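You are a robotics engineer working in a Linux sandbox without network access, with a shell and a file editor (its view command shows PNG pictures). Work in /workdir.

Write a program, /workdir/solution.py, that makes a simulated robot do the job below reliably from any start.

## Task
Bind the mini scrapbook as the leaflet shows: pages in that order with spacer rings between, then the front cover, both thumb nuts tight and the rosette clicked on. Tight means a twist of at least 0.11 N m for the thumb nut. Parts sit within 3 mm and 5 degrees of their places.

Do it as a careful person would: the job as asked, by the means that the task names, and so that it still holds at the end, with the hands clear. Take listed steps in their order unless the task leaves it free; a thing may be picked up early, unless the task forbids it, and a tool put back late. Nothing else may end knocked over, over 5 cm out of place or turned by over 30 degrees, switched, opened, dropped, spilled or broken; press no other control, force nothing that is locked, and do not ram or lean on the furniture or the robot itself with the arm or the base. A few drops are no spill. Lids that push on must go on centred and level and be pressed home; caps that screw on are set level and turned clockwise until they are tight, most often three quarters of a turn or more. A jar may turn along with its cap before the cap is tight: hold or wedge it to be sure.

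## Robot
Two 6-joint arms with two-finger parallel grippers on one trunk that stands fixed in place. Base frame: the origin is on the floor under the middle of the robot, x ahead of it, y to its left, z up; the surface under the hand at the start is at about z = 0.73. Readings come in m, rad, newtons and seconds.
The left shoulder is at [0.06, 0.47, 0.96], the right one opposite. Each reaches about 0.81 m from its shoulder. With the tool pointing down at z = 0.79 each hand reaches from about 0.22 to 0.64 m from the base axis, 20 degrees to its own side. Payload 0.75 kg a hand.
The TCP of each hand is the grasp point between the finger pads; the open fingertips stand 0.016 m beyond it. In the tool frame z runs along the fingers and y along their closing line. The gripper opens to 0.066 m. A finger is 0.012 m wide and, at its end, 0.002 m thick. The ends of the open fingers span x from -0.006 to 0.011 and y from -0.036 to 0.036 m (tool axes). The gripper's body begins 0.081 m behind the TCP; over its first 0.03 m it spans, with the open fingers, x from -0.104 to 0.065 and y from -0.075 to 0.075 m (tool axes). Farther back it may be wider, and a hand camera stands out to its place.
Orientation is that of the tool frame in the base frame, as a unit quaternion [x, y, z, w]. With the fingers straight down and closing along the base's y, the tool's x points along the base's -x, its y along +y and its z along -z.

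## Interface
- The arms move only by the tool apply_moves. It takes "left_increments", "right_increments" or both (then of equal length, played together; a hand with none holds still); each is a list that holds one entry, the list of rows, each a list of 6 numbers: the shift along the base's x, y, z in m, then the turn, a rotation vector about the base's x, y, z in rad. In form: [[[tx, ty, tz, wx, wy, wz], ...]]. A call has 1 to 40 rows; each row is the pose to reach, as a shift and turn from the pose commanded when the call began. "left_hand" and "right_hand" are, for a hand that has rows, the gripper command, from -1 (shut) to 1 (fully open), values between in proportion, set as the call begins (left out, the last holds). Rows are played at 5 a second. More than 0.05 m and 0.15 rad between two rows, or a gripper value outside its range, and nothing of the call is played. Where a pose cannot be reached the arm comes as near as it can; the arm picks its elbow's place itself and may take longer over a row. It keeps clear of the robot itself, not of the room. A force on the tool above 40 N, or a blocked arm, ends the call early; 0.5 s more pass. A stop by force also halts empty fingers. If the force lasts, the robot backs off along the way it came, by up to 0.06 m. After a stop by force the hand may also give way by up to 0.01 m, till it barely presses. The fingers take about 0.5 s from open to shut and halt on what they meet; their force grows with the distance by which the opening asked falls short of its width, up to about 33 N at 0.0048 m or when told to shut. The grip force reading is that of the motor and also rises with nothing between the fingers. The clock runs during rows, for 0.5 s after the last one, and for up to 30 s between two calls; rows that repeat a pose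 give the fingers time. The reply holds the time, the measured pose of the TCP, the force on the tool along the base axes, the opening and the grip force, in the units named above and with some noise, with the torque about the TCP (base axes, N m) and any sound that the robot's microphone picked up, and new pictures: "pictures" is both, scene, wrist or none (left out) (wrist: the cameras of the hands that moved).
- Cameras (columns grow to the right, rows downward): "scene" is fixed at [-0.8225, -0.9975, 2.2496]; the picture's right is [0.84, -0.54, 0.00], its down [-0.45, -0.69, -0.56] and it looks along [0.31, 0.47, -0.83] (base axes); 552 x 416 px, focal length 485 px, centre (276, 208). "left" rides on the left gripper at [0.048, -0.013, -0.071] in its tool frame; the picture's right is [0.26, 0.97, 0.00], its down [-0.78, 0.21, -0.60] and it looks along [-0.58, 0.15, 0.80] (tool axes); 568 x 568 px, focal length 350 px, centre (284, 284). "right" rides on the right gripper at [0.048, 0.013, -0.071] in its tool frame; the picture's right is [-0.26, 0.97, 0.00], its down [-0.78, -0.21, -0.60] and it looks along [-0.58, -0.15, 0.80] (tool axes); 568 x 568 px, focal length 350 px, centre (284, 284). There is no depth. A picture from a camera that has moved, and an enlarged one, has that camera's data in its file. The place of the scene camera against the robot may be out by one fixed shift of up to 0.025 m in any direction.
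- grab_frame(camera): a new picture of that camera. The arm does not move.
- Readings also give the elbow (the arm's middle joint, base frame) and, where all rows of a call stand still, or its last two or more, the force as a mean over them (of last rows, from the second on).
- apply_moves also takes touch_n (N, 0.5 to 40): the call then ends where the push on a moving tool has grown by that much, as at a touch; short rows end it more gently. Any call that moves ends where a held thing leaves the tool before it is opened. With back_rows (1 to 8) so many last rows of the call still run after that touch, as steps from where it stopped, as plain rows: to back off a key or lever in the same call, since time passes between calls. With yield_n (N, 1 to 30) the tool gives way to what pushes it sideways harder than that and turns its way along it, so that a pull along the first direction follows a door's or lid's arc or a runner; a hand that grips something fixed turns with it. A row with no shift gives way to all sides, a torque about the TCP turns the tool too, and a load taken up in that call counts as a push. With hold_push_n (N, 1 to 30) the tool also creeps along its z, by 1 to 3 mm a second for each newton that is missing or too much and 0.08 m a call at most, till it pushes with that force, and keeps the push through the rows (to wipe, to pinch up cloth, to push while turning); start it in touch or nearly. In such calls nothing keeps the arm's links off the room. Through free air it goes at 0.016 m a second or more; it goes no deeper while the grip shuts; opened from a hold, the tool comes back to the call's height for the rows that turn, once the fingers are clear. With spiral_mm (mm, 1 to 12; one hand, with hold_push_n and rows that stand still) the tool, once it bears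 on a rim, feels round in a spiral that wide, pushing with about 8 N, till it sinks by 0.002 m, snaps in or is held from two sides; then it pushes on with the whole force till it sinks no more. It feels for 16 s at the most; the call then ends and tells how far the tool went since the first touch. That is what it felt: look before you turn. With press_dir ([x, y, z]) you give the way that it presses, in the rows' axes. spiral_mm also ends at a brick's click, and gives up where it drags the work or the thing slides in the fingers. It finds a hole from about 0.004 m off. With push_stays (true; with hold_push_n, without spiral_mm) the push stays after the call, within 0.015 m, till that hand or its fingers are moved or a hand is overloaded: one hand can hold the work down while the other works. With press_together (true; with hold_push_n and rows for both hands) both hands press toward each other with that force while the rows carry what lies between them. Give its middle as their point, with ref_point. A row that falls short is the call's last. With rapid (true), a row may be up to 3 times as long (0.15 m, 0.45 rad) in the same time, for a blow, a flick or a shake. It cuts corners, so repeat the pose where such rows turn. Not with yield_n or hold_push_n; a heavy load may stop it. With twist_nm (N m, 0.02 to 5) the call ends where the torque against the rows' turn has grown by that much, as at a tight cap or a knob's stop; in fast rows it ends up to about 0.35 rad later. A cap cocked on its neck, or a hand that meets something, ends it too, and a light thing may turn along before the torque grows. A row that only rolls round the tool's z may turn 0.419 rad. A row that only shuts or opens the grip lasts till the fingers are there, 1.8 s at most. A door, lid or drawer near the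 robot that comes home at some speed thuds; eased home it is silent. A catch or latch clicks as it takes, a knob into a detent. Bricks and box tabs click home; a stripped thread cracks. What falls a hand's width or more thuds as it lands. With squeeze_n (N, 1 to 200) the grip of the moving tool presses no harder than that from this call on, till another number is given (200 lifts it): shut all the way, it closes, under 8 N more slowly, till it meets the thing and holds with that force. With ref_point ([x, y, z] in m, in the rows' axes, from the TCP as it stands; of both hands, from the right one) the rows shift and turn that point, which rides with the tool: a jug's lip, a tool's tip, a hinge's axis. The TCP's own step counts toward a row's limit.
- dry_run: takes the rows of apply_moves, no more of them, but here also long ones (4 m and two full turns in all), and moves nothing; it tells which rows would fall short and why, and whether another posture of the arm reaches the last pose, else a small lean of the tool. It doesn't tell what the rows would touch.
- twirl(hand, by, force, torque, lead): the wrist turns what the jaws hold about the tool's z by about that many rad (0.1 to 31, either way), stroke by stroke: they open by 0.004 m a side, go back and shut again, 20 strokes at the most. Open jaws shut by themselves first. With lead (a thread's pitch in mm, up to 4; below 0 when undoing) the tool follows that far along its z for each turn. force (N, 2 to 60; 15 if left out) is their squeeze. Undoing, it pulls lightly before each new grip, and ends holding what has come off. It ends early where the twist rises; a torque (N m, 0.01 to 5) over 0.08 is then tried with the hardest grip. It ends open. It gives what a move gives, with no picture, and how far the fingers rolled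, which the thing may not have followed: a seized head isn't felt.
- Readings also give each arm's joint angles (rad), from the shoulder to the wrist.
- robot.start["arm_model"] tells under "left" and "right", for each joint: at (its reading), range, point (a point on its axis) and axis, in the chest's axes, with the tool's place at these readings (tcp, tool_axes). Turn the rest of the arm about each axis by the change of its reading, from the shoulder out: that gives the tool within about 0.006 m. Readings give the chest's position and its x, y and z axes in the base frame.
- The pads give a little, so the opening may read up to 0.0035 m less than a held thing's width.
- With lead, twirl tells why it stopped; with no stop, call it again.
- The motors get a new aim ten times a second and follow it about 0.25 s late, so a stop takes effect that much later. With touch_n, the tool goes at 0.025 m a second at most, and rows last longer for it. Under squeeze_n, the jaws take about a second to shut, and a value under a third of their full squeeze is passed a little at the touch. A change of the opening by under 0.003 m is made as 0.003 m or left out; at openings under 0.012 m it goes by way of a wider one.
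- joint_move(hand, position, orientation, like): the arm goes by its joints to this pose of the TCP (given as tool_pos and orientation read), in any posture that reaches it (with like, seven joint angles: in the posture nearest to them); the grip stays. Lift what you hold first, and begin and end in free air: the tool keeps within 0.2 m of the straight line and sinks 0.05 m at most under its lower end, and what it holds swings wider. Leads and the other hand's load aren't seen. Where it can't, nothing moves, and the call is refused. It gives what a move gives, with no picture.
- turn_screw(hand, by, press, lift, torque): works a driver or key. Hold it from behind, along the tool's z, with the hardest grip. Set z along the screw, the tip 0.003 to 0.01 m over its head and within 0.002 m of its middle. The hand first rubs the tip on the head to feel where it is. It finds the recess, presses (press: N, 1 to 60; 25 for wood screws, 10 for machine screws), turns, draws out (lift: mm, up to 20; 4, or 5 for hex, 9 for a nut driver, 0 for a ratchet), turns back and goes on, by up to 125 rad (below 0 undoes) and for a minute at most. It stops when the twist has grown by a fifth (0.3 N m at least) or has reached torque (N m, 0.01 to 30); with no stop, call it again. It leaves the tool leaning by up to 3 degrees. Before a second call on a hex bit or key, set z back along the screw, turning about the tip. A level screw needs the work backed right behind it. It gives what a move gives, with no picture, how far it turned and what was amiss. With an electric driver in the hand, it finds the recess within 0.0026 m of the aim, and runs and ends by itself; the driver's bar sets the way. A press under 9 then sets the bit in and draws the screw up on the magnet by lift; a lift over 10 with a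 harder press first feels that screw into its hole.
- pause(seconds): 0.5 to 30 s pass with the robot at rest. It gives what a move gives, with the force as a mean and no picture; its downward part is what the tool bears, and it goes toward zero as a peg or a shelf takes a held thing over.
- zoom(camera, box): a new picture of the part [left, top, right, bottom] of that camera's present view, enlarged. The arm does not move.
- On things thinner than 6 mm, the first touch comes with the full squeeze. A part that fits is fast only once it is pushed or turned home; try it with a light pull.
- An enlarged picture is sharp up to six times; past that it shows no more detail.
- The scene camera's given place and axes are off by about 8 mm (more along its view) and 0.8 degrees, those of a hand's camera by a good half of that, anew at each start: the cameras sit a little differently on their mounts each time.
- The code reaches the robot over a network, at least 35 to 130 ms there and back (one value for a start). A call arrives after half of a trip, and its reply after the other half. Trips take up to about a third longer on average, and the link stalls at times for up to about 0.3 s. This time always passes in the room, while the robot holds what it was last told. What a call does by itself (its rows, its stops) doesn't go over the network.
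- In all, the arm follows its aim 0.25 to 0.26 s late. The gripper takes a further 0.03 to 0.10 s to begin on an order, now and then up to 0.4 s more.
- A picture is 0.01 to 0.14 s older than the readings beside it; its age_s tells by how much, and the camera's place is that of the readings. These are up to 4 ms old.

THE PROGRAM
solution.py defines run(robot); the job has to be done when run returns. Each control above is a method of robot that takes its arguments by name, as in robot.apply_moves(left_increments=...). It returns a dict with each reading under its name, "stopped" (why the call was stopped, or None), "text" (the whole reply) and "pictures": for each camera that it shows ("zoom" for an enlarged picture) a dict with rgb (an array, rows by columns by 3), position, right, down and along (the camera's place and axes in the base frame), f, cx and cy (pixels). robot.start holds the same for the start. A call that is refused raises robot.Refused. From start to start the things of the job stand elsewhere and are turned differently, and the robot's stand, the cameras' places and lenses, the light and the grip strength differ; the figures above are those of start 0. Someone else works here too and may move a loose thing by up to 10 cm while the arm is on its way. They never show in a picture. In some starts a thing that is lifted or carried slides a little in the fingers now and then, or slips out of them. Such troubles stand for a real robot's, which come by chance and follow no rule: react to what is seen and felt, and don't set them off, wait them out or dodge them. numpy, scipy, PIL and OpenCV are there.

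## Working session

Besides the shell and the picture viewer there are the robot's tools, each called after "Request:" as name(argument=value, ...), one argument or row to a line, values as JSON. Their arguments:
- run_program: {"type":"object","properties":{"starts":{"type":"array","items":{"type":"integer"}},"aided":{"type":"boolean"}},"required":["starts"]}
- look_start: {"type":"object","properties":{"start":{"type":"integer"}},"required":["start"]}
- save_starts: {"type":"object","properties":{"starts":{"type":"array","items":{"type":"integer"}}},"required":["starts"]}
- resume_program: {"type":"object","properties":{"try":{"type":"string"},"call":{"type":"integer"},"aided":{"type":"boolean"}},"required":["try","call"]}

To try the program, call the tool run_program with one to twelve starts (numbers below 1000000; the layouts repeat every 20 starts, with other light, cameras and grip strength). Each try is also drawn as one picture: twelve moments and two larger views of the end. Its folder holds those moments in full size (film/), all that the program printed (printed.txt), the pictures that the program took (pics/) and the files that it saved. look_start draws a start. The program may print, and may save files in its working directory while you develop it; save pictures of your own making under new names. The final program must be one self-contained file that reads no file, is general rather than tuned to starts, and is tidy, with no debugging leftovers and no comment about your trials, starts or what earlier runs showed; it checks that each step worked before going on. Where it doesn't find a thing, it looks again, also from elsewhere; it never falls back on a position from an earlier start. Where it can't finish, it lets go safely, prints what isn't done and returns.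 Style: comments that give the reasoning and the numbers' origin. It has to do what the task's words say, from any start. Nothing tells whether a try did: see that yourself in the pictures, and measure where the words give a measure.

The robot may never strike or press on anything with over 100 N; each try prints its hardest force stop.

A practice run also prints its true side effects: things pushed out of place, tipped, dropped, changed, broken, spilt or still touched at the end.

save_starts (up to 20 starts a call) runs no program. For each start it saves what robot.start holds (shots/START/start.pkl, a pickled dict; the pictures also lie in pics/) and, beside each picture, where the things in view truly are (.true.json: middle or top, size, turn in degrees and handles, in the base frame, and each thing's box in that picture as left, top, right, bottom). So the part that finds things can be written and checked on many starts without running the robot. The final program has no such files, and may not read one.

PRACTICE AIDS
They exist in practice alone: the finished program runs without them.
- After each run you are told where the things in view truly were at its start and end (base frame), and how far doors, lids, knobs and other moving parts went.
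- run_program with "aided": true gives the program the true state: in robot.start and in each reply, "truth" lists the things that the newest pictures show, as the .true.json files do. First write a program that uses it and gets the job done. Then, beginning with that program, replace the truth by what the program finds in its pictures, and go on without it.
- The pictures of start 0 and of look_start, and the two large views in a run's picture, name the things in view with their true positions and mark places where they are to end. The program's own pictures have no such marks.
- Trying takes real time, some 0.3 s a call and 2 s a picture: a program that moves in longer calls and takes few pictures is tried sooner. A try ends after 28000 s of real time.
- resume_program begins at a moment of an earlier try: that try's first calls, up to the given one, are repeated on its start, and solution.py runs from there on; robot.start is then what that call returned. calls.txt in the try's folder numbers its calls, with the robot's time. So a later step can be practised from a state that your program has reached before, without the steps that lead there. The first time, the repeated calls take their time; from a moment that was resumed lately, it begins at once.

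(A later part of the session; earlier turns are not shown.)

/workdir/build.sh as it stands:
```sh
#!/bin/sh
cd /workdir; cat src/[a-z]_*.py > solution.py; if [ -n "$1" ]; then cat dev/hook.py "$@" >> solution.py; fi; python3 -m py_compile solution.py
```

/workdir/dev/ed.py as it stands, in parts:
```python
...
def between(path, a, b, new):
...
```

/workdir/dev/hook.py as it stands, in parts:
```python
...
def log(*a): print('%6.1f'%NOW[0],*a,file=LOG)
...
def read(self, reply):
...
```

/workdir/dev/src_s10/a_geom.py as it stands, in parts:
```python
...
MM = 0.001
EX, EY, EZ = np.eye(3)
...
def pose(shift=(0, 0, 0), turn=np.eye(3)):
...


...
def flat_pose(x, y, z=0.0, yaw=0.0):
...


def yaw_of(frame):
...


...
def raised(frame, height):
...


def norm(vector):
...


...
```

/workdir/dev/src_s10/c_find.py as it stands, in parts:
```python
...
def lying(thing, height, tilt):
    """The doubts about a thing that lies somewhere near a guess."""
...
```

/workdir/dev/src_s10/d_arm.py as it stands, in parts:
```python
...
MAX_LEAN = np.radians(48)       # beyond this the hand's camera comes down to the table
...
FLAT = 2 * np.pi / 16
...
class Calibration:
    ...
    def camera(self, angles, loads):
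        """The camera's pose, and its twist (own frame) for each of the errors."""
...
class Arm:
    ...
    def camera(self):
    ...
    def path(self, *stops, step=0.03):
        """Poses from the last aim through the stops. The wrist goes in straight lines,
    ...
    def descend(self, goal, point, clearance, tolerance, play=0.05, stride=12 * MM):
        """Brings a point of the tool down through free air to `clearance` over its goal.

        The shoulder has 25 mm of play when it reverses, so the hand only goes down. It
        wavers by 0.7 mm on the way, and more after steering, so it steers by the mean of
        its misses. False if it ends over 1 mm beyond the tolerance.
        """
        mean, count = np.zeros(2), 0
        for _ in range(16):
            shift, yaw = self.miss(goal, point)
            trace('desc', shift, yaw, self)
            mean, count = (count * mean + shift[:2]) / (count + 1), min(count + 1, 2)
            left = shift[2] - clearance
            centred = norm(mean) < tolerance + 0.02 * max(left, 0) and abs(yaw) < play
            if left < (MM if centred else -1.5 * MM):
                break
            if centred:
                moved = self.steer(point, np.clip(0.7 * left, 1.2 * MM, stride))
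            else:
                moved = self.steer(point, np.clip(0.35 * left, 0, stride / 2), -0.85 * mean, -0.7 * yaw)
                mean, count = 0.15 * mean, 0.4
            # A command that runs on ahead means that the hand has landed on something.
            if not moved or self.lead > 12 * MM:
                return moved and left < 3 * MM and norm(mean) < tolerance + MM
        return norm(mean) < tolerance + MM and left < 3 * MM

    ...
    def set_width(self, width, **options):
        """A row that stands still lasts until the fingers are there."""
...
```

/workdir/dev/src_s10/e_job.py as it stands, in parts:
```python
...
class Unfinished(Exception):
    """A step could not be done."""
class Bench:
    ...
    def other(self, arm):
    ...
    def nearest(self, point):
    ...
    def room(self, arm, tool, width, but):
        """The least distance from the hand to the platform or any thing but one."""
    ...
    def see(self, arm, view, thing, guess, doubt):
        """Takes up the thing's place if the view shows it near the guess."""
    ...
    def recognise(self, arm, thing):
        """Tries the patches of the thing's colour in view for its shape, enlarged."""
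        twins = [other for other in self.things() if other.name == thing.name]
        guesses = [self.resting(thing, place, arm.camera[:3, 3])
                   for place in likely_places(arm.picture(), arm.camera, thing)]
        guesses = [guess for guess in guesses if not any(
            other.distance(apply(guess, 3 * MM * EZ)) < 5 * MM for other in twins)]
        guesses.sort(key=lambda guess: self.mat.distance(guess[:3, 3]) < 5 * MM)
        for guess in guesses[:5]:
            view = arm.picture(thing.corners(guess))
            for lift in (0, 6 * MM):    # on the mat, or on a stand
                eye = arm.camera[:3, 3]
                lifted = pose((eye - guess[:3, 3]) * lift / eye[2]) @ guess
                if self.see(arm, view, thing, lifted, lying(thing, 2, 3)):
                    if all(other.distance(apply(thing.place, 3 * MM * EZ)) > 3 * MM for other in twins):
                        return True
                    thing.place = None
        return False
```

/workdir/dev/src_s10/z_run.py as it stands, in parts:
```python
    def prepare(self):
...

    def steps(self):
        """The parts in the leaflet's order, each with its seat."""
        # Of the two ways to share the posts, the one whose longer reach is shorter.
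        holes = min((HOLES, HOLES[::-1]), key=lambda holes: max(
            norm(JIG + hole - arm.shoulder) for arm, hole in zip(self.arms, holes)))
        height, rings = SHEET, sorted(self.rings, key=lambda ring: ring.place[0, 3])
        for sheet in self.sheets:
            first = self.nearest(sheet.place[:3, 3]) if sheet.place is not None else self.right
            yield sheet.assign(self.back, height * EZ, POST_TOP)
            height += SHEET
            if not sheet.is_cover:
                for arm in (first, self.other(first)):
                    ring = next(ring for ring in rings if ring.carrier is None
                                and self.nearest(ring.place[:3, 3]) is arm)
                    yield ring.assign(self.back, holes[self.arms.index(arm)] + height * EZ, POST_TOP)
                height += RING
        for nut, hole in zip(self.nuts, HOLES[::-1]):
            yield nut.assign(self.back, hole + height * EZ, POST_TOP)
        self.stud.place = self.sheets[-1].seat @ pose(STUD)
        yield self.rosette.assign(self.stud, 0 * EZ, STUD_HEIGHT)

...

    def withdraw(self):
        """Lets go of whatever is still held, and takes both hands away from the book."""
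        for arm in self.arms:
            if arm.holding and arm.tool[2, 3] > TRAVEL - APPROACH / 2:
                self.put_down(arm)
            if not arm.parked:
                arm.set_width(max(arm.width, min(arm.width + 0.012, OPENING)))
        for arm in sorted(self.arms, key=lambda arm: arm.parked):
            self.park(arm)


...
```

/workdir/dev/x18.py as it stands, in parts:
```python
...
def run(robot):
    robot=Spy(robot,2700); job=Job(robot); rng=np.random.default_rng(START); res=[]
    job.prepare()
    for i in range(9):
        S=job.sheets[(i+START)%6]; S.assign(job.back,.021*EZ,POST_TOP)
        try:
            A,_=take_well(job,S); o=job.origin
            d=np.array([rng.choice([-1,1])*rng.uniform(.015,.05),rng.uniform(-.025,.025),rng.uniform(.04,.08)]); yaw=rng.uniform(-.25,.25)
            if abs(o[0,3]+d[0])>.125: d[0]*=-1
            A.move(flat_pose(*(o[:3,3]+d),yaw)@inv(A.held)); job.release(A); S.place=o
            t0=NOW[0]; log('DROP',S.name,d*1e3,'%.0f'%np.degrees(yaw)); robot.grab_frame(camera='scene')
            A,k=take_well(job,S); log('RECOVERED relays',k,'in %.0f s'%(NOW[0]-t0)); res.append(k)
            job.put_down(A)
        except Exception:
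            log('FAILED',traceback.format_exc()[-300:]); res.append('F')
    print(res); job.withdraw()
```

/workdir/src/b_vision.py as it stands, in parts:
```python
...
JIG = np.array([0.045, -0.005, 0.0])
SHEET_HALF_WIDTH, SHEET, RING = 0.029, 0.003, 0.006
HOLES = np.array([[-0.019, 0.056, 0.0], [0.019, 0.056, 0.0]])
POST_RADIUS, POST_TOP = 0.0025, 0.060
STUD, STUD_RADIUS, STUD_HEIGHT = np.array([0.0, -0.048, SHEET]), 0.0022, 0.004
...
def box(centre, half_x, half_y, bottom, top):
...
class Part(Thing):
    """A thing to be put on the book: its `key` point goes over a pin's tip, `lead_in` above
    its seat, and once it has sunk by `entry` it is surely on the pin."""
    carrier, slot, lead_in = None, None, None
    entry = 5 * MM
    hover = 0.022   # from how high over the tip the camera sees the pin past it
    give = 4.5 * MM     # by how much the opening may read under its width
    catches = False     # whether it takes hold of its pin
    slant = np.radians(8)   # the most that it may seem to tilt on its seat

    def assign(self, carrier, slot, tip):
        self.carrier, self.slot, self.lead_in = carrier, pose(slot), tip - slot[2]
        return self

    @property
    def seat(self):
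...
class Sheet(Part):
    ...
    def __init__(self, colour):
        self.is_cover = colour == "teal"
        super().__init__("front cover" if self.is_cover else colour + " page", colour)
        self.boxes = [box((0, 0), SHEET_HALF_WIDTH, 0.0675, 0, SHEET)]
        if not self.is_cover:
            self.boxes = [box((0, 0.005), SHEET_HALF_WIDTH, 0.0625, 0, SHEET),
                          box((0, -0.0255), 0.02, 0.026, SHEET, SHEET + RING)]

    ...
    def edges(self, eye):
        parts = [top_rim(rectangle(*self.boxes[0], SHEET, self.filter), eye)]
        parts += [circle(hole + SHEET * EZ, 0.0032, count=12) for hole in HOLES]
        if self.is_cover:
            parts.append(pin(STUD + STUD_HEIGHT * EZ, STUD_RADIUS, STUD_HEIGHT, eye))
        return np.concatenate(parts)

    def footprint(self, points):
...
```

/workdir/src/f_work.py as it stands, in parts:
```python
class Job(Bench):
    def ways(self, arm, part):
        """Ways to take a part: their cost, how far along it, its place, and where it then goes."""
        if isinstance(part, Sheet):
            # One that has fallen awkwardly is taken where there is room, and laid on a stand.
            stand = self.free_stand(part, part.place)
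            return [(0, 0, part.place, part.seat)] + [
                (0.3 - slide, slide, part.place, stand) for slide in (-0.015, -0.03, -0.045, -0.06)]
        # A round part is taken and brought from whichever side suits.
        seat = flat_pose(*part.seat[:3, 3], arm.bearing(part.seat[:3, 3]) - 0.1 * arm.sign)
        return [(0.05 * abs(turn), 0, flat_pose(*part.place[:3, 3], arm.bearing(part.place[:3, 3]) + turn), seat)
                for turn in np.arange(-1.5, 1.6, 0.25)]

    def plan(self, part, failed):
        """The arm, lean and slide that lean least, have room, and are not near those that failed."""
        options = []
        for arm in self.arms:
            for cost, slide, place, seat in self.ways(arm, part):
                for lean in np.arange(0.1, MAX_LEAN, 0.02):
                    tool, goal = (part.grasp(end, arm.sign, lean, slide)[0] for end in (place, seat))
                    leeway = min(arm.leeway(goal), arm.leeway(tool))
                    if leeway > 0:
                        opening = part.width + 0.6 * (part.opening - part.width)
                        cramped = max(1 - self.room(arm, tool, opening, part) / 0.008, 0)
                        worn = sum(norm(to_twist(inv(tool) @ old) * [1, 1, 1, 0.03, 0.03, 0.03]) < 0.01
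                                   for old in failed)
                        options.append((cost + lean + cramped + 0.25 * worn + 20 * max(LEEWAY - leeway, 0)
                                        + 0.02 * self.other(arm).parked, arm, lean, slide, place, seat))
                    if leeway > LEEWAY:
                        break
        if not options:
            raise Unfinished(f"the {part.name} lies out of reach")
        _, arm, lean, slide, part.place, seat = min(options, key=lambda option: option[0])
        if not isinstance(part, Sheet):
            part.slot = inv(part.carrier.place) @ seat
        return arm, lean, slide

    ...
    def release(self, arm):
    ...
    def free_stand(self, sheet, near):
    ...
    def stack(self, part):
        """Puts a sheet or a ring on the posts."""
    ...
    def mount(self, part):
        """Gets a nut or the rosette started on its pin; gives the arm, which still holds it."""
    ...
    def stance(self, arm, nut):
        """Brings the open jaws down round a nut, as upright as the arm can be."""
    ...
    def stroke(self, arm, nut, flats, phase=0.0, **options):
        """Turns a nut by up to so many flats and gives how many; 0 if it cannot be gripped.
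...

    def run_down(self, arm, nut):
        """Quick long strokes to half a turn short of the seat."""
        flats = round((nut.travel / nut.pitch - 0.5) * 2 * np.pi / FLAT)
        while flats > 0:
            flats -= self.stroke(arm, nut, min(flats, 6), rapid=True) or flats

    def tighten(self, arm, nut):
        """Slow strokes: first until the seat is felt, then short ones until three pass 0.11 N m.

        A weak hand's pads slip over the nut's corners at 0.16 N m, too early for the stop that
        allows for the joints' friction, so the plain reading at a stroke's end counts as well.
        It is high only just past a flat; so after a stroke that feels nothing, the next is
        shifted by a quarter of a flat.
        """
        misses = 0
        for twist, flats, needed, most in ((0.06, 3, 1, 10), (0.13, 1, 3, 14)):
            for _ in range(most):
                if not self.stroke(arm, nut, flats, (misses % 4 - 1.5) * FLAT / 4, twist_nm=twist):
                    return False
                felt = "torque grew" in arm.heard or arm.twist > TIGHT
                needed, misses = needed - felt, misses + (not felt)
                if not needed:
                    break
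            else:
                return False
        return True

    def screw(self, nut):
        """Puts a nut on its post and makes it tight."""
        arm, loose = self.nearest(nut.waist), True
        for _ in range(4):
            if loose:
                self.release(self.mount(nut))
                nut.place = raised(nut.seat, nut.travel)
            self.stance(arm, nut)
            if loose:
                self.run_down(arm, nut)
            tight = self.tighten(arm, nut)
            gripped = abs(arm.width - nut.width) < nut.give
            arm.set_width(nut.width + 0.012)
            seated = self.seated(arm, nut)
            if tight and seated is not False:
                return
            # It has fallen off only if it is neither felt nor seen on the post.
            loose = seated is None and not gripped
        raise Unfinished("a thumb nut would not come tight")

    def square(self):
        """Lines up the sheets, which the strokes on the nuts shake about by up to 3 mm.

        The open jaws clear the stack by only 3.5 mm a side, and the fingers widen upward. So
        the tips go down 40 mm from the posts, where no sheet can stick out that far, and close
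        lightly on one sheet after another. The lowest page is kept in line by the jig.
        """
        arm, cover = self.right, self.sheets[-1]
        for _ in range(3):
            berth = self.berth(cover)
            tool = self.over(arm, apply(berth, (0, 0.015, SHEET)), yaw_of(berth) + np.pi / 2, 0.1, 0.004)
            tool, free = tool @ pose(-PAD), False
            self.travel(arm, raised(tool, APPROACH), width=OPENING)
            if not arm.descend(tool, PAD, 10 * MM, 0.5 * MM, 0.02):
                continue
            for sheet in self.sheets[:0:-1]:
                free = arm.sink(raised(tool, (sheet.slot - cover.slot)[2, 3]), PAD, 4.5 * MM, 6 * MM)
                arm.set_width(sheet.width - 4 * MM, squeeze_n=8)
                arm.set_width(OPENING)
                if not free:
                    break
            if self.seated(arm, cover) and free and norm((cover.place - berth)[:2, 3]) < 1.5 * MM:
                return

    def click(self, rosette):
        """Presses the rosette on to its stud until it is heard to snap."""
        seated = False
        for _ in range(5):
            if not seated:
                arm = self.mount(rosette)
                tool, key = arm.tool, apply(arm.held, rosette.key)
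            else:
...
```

```bash
cd /workdir && python3 - <<'E'
import glob,re,numpy as np
R=[]
for f in sorted(glob.glob('runs/03[67]_*/log.txt')):
    first=None; ctx=''
    for l in open(f):
        if ' desc ' in l:
            b=re.findall(r'\[([^\]]*)\]',l); F=[float(x) for x in b[1].split()]; z=float(b[0].split()[2])
            if first is None: first=F[2]; mx=0; R.append([0,f[5:17],ctx,l[:7],first])
            R[-1][0]=max(R[-1][0],F[2]-first); R[-1].append(F[2])
        else:
            if 'TEXT' not in l: first=None
            if '> ' in l: ctx=l.split('> ')[1].strip()
a=np.array([r[0] for r in R]); print(len(a),np.histogram(a,[0,3,5,7,9,11,13,15,20,50])[0])
print('abs max',np.histogram([max(r[4:]) for r in R],[-20,4,6,8,10,12,14,16,20,50])[0])
for r in sorted(R,reverse=True)[:24]: print('%.1f'%r[0],r[1:4],r[5:][-5:])
E
```

```text
898 [643 213  31   7   0   4   0   0   0]
abs max [206 666  12   3   7   0   3   1   0]
12.9 ['037_start121', 'plan blue page', ' 476.6 '] [13.2, 11.0, 12.1, 14.2, 16.1]
12.9 ['037_start121', 'plan blue page', ' 464.4 '] [8.2, 11.5, 12.4, 12.6, 15.7]
12.3 ['037_start121', 'plan blue page', ' 491.1 '] [10.5, 13.0, 14.5, 12.1, 11.2]
11.7 ['037_start121', 'plan blue page', ' 530.3 '] [8.3, 11.3, 12.0, 14.6, 14.0]
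8.6 ['037_start121', 'plan blue page', ' 517.0 '] [8.8, 8.0, 9.4, 9.9, 11.2]
8.1 ['037_start121', 'plan blue page', ' 503.2 '] [7.1, 9.1, 7.3, 8.5, 10.7]
8.0 ['036_start115', 'lower right', '  89.5 '] [8.9, 9.5, 8.1, 7.1, 6.1]
7.8 ['036_start102', 'lower right', '  87.1 '] [6.6, 8.8, 10.5, 7.5, 9.2]
7.6 ['036_start106', 'lower right', '  85.1 '] [10.1, 10.8, 10.9, 10.9, 11.3]
7.5 ['037_start121', 'plan blue page', ' 450.9 '] [9.4, 11.2, 11.3, 10.4, 9.8]
7.4 ['036_start119', 'thread left', ' 229.2 '] [3.4, 7.5, 2.9, 4.7, 2.3]
6.4 ['036_start102', 'stance left thumb nut', ' 820.2 '] [3.9, 4.5, 3.4, 5.1, 4.2]
6.3 ['036_start119', 'stance right thumb nut', ' 651.4 '] [3.5, 3.7, 4.4, 1.8, 2.2]
6.0 ['037_start139', 'stance right thumb nut', ' 798.0 '] [1.1, 3.5, 4.2, 1.7, 1.5]
6.0 ['036_start102', 'thread right', ' 539.7 '] [3.8, -0.1, 4.4, 3.0, 3.4]
5.9 ['036_start118', 'stance left thumb nut', ' 671.4 '] [3.7, 3.8, 3.8, 4.2, 4.8]
5.9 ['036_start115', 'stance left thumb nut', ' 647.9 '] [-1.6, 3.8, 3.2, 4.3, 2.6]
5.8 ['036_start113', 'thread right', ' 520.5 '] [2.1, 5.2, 3.7, 4.5, 4.3]
5.8 ['036_start101', 'thread left', ' 139.4 '] [3.2, 3.4, 5.3, 4.2, 2.8]
5.7 ['037_start121', 'lower right', '  84.5 '] [7.9, 7.4, 8.1, 8.3, 7.4]
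5.7 ['036_start107', 'stance left thumb nut', ' 649.5 '] [4.3, 4.8, 4.2, 3.6, 3.1]
5.7 ['036_start102', 'stance left thumb nut', ' 653.0 '] [4.5, 3.7, 2.9, 2.2, 3.0]
5.7 ['037_start126', 'stance right thumb nut', ' 693.2 '] [3.7, 3.6, 3.2, 3.8, 3.3]
5.6 ['037_start139', 'thread left', ' 207.6 '] [4.1, 2.9, 2.7, 1.6, 3.5]
```

```bash
cd /workdir
python3 - <<'E'
import sys; sys.path.insert(0,'dev'); from ed import *
sub(F,'''            # One that has fallen awkwardly is taken where there is room, and laid on a stand.
            stand = self.free_stand(part, part.place)
            return [(0, 0, part.place, part.seat)] + [
                (0.3 - slide, slide, part.place, stand) for slide in (-0.015, -0.03, -0.045, -0.06)]
''','''            # One that has fallen off its stand may be taken wherever there is room, and laid back.
            stand = self.free_stand(part, part.place)
            fallen = norm((stand - part.place)[:2, 3]) > 0.012 or abs(yaw_of(part.place)) > 0.2
            return [(0, 0, part.place, part.seat)] + fallen * [
                (MAX_LEAN - slide, slide, part.place, stand) for slide in np.arange(0, -0.07, -0.015)]
''')
sub(F,'''                        cramped = max(1 - self.room(arm, tool, opening, part) / 0.008, 0)
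''','''                        cramped = np.interp(self.room(arm, tool, opening, part), (MM, 3 * MM, 8 * MM), (3, 0.6, 0))
''')
sub(F,"0.25 * worn","0.5 * worn")
sub(D,'''        mean, count = np.zeros(2), 0
''','''        mean, count, free = np.zeros(2), 0, self.force[2]
''')
sub(D,'''            # A command that runs on ahead means that the hand has landed on something.
            if not moved or self.lead > 12 * MM:
''','''            # The hand has landed if the command runs on ahead, or the push passes the joints' friction.
            if not moved or self.lead > 12 * MM or self.force[2] > free + 11:
''')
sub(E,'''            for lift in (0, 6 * MM):    # on the mat, or on a stand
                eye = arm.camera[:3, 3]
                lifted = pose((eye - guess[:3, 3]) * lift / eye[2]) @ guess
                if self.see(arm, view, thing, lifted, lying(thing, 2, 3)):
''','''            for end, lift in product(thing.ends, (0, 6 * MM)):      # on the mat, or on a stand
                eye = arm.camera[:3, 3]
                lifted = pose((eye - guess[:3, 3]) * lift / eye[2]) @ guess @ flat_pose(0, 0, 0, end)
                if self.see(arm, view, thing, lifted, lying(thing, 2, 4)):
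''')
sub(B,'''    catches = False ''','''    ends = (0.0,)   # the turns that its footprint does not tell apart
    catches = False ''')
sub(B,'''        self.boxes = [box((0, 0), SHEET_HALF_WIDTH, 0.0675, 0, SHEET)]
        if not self.is_cover:
''','''        if self.is_cover:
            self.boxes, self.ends = [box((0, 0), SHEET_HALF_WIDTH, 0.0675, 0, SHEET)], (0.0, np.pi)
        else:
''')
between(F,'    def run_down(self, arm, nut):','    def tighten(','''    def run_down(self, nut):
        """Puts a nut on its post, and turns it in quick long strokes to half a turn short of its seat."""
        self.release(self.mount(nut))
        arm, nut.place = self.nearest(nut.waist), raised(nut.seat, nut.travel)
        self.stance(arm, nut)
        flats = round((nut.travel / nut.pitch - 0.5) * 2 * np.pi / FLAT)
        while flats > 0:
            flats -= self.stroke(arm, nut, min(flats, 6), rapid=True) or flats
        arm.set_width(nut.width + 0.012)
        nut.place = nut.seat

''')
between(F,'    def screw(self, nut):','    def square(self):','''    def screw(self, nut):
        """Makes a nut that is on its post tight."""
        arm = self.nearest(nut.waist)
        for _ in range(4):
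            self.stance(arm, nut)
            tight = self.tighten(arm, nut)
            gripped = abs(arm.width - nut.width) < nut.give
            arm.set_width(nut.width + 0.012)
            seated = self.seated(arm, nut)
            if tight and seated is not False:
                return
            # It has fallen off only if it is neither felt nor seen on the post.
            if seated is None and not gripped:
                self.run_down(nut)
        raise Unfinished("a thumb nut would not come tight")

''')
sub(F,'''        seated = False
        for _ in range(5):
            if not seated:''','''        self.stud.place, seated = self.sheets[-1].seat @ pose(STUD), False
        for _ in range(5):
            if not seated:''')
between(Z,'    def steps(self):','    def withdraw(self):','''    def layers(self):
        """The sheets and rings in the leaflet's order; gives every part its seat."""
        # Of the two ways to share the posts, the one whose longer reach is shorter.
        holes = min((HOLES, HOLES[::-1]), key=lambda holes: max(
            norm(JIG + hole - arm.shoulder) for arm, hole in zip(self.arms, holes)))
        layers, height, rings = [], SHEET, sorted(self.rings, key=lambda ring: ring.place[0, 3])
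        for sheet in self.sheets:
            first = self.nearest(sheet.place[:3, 3]) if sheet.place is not None else self.right
            layers.append(sheet.assign(self.back, height * EZ, POST_TOP))
            height += SHEET
            if not sheet.is_cover:
                for arm in (first, self.other(first)):
                    ring = next(ring for ring in rings if ring not in layers
                                and self.nearest(ring.place[:3, 3]) is arm)
                    layers.append(ring.assign(self.back, holes[self.arms.index(arm)] + height * EZ, POST_TOP))
                height += RING
        for nut, hole in zip(self.nuts, HOLES[::-1]):
            nut.assign(self.back, hole + height * EZ, POST_TOP)
        self.rosette.assign(self.stud, 0 * EZ, STUD_HEIGHT)
        return layers

    def bind(self):
        """Does the steps in their order, and strikes each part off the list once it is checked."""
        self.prepare()
        for part in self.layers():
            self.stack(part)
            self.undone.remove(part)
        for nut in self.nuts:
            self.run_down(nut)
        self.square()
        for nut in self.nuts:
            self.screw(nut)
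            self.undone.remove(nut)
        self.click(self.rosette)
        self.undone.remove(self.rosette)

''')
s=open('dev/x18.py').read().replace('rng.uniform(.015,.05)','rng.uniform(.015,.036)').replace('rng.uniform(-.25,.25)','rng.uniform(-.15,.15)'); open('dev/x18.py','w').write(s)
E
./build.sh dev/x18.py
```

```text
(no output)
```

Request:
run_program(
  starts=[240,241,246,258],
  aided=true,
)

```text
start 240: the program ran to its end; ended at 61 s after 43 calls; force stops 0; side effects: none; picture: runs/041_start240/film.png
truly, at the start (base frame, m): photo page middle [0.433, -0.22, 0.759], turned -90.0 degrees; spacer ring middle [0.333, 0.3, 0.757], turned -90.0 degrees; photo page middle [0.533, 0.17, 0.759], turned -90.0 degrees; spacer ring middle [0.383, 0.3, 0.757], turned -90.0 degrees; photo page middle [0.333, -0.22, 0.759], turned -90.0 degrees; spacer ring middle [0.433, 0.3, 0.757], turned -90.0 degrees; spacer ring middle [0.433, -0.34, 0.757], turned -90.0 degrees; photo page middle [0.333, 0.17, 0.759], turned -90.0 degrees; spacer ring middle [0.483, 0.3, 0.757], turned -90.0 degrees; spacer ring middle [0.483, -0.34, 0.757], turned -90.0 degrees; photo page middle [0.533, -0.22, 0.759], turned -90.0 degrees; spacer ring middle [0.533, -0.34, 0.757], turned -90.0 degrees; front cover middle [0.433, 0.17, 0.758], turned -90.0 degrees; thumb nut middle [0.358, 0.045, 0.753], turned 90.0 degrees; back cover middle [0.478, -0.025, 0.778], turned -90.0 degrees; binding board middle [0.433, -0.02, 0.744], turned -90.0 degrees
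truly, at the end (base frame, m): photo page middle [0.433, -0.22, 0.759], turned -90.0 degrees; spacer ring middle [0.333, -0.34, 0.757], turned -90.0 degrees; photo page middle [0.533, 0.17, 0.759], turned -90.0 degrees; spacer ring middle [0.383, -0.34, 0.757], turned -90.0 degrees; photo page middle [0.333, -0.22, 0.759], turned -90.0 degrees; spacer ring middle [0.433, -0.34, 0.757], turned -90.0 degrees; photo page middle [0.333, 0.17, 0.759], turned -90.0 degrees; spacer ring middle [0.483, -0.34, 0.757], turned -90.0 degrees; photo page middle [0.533, -0.22, 0.759], turned -90.0 degrees; spacer ring middle [0.533, -0.34, 0.757], turned -90.0 degrees; front cover middle [0.433, 0.17, 0.758], turned -90.0 degrees; binding board middle [0.433, -0.02, 0.744], turned -90.0 degrees; back cover middle [0.478, -0.025, 0.778], turned -90.0 degrees; pink baby t-shirt middle [0.66, -0.566, 0.752], its own corners (two of the hem, then the upper outer ends) [[0.707, -0.593, 0.732], [0.647, -0.623, 0.732], [0.612, -0.595, 0.731], [0.738, -0.499, 0.731]], the middle of its top edge [0.631, -0.573, 0.76], 28% lying open
['F', 'F', 'F', 'F', 'F', 'F', 'F', 'F', 'F']

start 241: the program ran to its end; ended at 60 s after 43 calls; force stops 0; side effects: none; picture: runs/041_start241/film.png
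truly, at the start (base frame, m): photo page middle [0.383, -0.27, 0.759], turned -90.0 degrees; spacer ring middle [0.283, 0.25, 0.757], turned -90.0 degrees; photo page middle [0.483, 0.12, 0.759], turned -90.0 degrees; spacer ring middle [0.333, 0.25, 0.757], turned -90.0 degrees; photo page middle [0.283, -0.27, 0.759], turned -90.0 degrees; spacer ring middle [0.383, 0.25, 0.757], turned -90.0 degrees; spacer ring middle [0.383, -0.39, 0.757], turned -90.0 degrees; photo page middle [0.283, 0.12, 0.759], turned -90.0 degrees; spacer ring middle [0.433, -0.39, 0.757], turned -90.0 degrees; photo page middle [0.483, -0.27, 0.759], turned -90.0 degrees; spacer ring middle [0.483, 0.25, 0.757], turned -90.0 degrees; spacer ring middle [0.483, -0.39, 0.757], turned -90.0 degrees; front cover middle [0.383, 0.12, 0.758], turned -90.0 degrees; thumb nut middle [0.308, -0.005, 0.753], turned 90.0 degrees; thumb nut middle [0.308, -0.065, 0.753], turned 90.0 degrees; snap rosette middle [0.29, -0.14, 0.757], turned -81.0 degrees
truly, at the end (base frame, m): photo page middle [0.383, -0.27, 0.759], turned -90.0 degrees; spacer ring middle [0.283, -0.39, 0.757], turned -90.0 degrees; photo page middle [0.483, 0.12, 0.759], turned -90.0 degrees; spacer ring middle [0.333, -0.39, 0.757], turned -90.0 degrees; photo page middle [0.283, -0.27, 0.759], turned -90.0 degrees; spacer ring middle [0.383, -0.39, 0.757], turned -90.0 degrees; photo page middle [0.283, 0.12, 0.759], turned -90.0 degrees; spacer ring middle [0.433, -0.39, 0.757], turned -90.0 degrees; photo page middle [0.483, -0.27, 0.759], turned -90.0 degrees; spacer ring middle [0.483, -0.39, 0.757], turned -90.0 degrees; front cover middle [0.383, 0.12, 0.758], turned -90.0 degrees; binding board middle [0.383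, -0.07, 0.744], turned -90.0 degrees; back cover middle [0.428, -0.075, 0.778], turned -90.0 degrees; pink baby t-shirt middle [0.61, -0.616, 0.752], its own corners (two of the hem, then the upper outer ends) [[0.657, -0.643, 0.732], [0.597, -0.673, 0.732], [0.562, -0.645, 0.731], [0.688, -0.549, 0.731]], the middle of its top edge [0.581, -0.623, 0.76], 28% lying open; mini scrapbook leaflet middle [0.672, -0.135, 0.863], turned -84.0 degrees
['F', 'F', 'F', 'F', 'F', 'F', 'F', 'F', 'F']

start 246: the program ran to its end; ended at 58 s after 43 calls; force stops 0; side effects: none; picture: runs/041_start246/film.png
truly, at the start (base frame, m): photo page middle [0.483, -0.27, 0.759], turned -90.0 degrees; spacer ring middle [0.383, 0.25, 0.757], turned -90.0 degrees; spacer ring middle [0.383, -0.39, 0.757], turned -90.0 degrees; photo page middle [0.583, 0.12, 0.759], turned -90.0 degrees; spacer ring middle [0.433, -0.39, 0.757], turned -90.0 degrees; photo page middle [0.383, -0.27, 0.759], turned -90.0 degrees; spacer ring middle [0.483, 0.25, 0.757], turned -90.0 degrees; spacer ring middle [0.483, -0.39, 0.757], turned -90.0 degrees; photo page middle [0.383, 0.12, 0.759], turned -90.0 degrees; spacer ring middle [0.533, 0.25, 0.757], turned -90.0 degrees; spacer ring middle [0.533, -0.39, 0.757], turned -90.0 degrees; photo page middle [0.583, -0.27, 0.759], turned -90.0 degrees; spacer ring middle [0.583, 0.25, 0.757], turned -90.0 degrees; spacer ring middle [0.583, -0.39, 0.757], turned -90.0 degrees; front cover middle [0.483, 0.12, 0.758], turned -90.0 degrees; thumb nut middle [0.391, 0.008, 0.753], turned 1.0 degrees
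truly, at the end (base frame, m): photo page middle [0.483, -0.27, 0.759], turned -90.0 degrees; spacer ring middle [0.383, -0.39, 0.757], turned -90.0 degrees; photo page middle [0.583, 0.12, 0.759], turned -90.0 degrees; spacer ring middle [0.433, -0.39, 0.757], turned -90.0 degrees; photo page middle [0.383, -0.27, 0.759], turned -90.0 degrees; spacer ring middle [0.483, -0.39, 0.757], turned -90.0 degrees; photo page middle [0.383, 0.12, 0.759], turned -90.0 degrees; spacer ring middle [0.533, -0.39, 0.757], turned -90.0 degrees; photo page middle [0.583, -0.27, 0.759], turned -90.0 degrees; spacer ring middle [0.583, -0.39, 0.757], turned -90.0 degrees; front cover middle [0.483, 0.12, 0.758], turned -90.0 degrees; binding board middle [0.483, -0.07, 0.744], turned -90.0 degrees; back cover middle [0.528, -0.075, 0.778], turned -90.0 degrees
['F', 'F', 'F', 'F', 'F', 'F', 'F', 'F', 'F']

start 258: the program ran to its end; ended at 60 s after 43 calls; force stops 0; side effects: none; picture: runs/041_start258/film.png
truly, at the start (base frame, m): photo page middle [0.433, -0.17, 0.759], turned -90.0 degrees; spacer ring middle [0.333, 0.35, 0.757], turned -90.0 degrees; spacer ring middle [0.333, -0.29, 0.757], turned -90.0 degrees; photo page middle [0.533, 0.22, 0.759], turned -90.0 degrees; spacer ring middle [0.383, 0.35, 0.757], turned -90.0 degrees; spacer ring middle [0.383, -0.29, 0.757], turned -90.0 degrees; photo page middle [0.333, -0.17, 0.759], turned -90.0 degrees; spacer ring middle [0.433, -0.29, 0.757], turned -90.0 degrees; photo page middle [0.333, 0.22, 0.759], turned -90.0 degrees; spacer ring middle [0.483, -0.29, 0.757], turned -90.0 degrees; photo page middle [0.533, -0.17, 0.759], turned -90.0 degrees; spacer ring middle [0.533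, -0.29, 0.757], turned -90.0 degrees; front cover middle [0.433, 0.22, 0.758], turned -90.0 degrees; thumb nut middle [0.358, 0.095, 0.753], turned 90.0 degrees; thumb nut middle [0.358, 0.035, 0.753], turned 90.0 degrees; snap rosette middle [0.338, -0.042, 0.757], turned 110.0 degrees
truly, at the end (base frame, m): photo page middle [0.433, -0.17, 0.759], turned -90.0 degrees; spacer ring middle [0.333, -0.29, 0.757], turned -90.0 degrees; photo page middle [0.533, 0.22, 0.759], turned -90.0 degrees; spacer ring middle [0.383, -0.29, 0.757], turned -90.0 degrees; photo page middle [0.333, -0.17, 0.759], turned -90.0 degrees; spacer ring middle [0.433, -0.29, 0.757], turned -90.0 degrees; photo page middle [0.333, 0.22, 0.759], turned -90.0 degrees; spacer ring middle [0.483, -0.29, 0.757], turned -90.0 degrees; photo page middle [0.533, -0.17, 0.759], turned -90.0 degrees; spacer ring middle [0.533, -0.29, 0.757], turned -90.0 degrees; front cover middle [0.433, 0.22, 0.758], turned -90.0 degrees; pink baby t-shirt middle [0.66, -0.516, 0.752], its own corners (two of the hem, then the upper outer ends) [[0.707, -0.543, 0.732], [0.647, -0.573, 0.732], [0.612, -0.545, 0.731], [0.738, -0.449, 0.731]], the middle of its top edge [0.631, -0.523, 0.76], 28% lying open; binding board middle [0.433, 0.03, 0.744], turned -90.0 degrees; back cover middle [0.478, 0.025, 0.778], turned -90.0 degrees
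['F', 'F', 'F', 'F', 'F', 'F', 'F', 'F', 'F']
```

```bash
cd /workdir && grep -A12 FAILED runs/041_start240/log.txt | head -40; wc -l src/*.py; cat build.sh
```

```text
  56.2 FAILED                                 ~~~~~~~^~~
        (MAX_LEAN - slide, slide, part.place, stand) for slide in np.arange(0, -0.07, -0.015)]
        ~~~~~~~~~~~~~~~~~~~~~~~~~~~~~~~~~~~~~~~~~~~~~~~~~~~~~~~~~~~~~~~~~~~~~~~~~~~~~~~~~~~~~~
TypeError: can't multiply sequence by non-int of type 'numpy.bool'

  56.2 > pick yellow page
  56.2 > plan yellow page 
  56.2 FAILED                                 ~~~~~~~^~~
        (MAX_LEAN - slide, slide, part.place, stand) for slide in np.arange(0, -0.07, -0.015)]
        ~~~~~~~~~~~~~~~~~~~~~~~~~~~~~~~~~~~~~~~~~~~~~~~~~~~~~~~~~~~~~~~~~~~~~~~~~~~~~~~~~~~~~~
TypeError: can't multiply sequence by non-int of type 'numpy.bool'

  56.2 > pick green page
  56.2 > plan green page 
  56.2 FAILED                                 ~~~~~~~^~~
        (MAX_LEAN - slide, slide, part.place, stand) for slide in np.arange(0, -0.07, -0.015)]
        ~~~~~~~~~~~~~~~~~~~~~~~~~~~~~~~~~~~~~~~~~~~~~~~~~~~~~~~~~~~~~~~~~~~~~~~~~~~~~~~~~~~~~~
TypeError: can't multiply sequence by non-int of type 'numpy.bool'

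  56.2 > pick blue page
  56.2 > plan blue page 
  56.2 FAILED                                 ~~~~~~~^~~
        (MAX_LEAN - slide, slide, part.place, stand) for slide in np.arange(0, -0.07, -0.015)]
        ~~~~~~~~~~~~~~~~~~~~~~~~~~~~~~~~~~~~~~~~~~~~~~~~~~~~~~~~~~~~~~~~~~~~~~~~~~~~~~~~~~~~~~
TypeError: can't multiply sequence by non-int of type 'numpy.bool'

  56.2 > pick purple page
  56.2 > plan purple page 
  56.2 FAILED                                 ~~~~~~~^~~
        (MAX_LEAN - slide, slide, part.place, stand) for slide in np.arange(0, -0.07, -0.015)]
        ~~~~~~~~~~~~~~~~~~~~~~~~~~~~~~~~~~~~~~~~~~~~~~~~~~~~~~~~~~~~~~~~~~~~~~~~~~~~~~~~~~~~~~
TypeError: can't multiply sequence by non-int of type 'numpy.bool'

  56.2 > pick front cover
  56.2 > plan front cover 
  56.2 FAILED                                 ~~~~~~~^~~
        (MAX_LEAN - slide, slide, part.place, stand) for slide in np.arange(0, -0.07, -0.015)]
        ~~~~~~~~~~~~~~~~~~~~~~~~~~~~~~~~~~~~~~~~~~~~~~~~~~~~~~~~~~~~~~~~~~~~~~~~~~~~~~~~~~~~~~
TypeError: can't multiply sequence by non-int of type 'numpy.bool'

   79 src/a_geom.py
  492 src/b_vision.py
  107 src/c_find.py
  511 src/d_arm.py
  175 src/e_job.py
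  428 src/f_work.py
   62 src/z_run.py
 1854 total
#!/bin/sh
cd /workdir; cat src/[a-z]_*.py > solution.py; if [ -n "$1" ]; then cat dev/hook.py "$@" >> solution.py; fi; python3 -m py_compile solution.py
```

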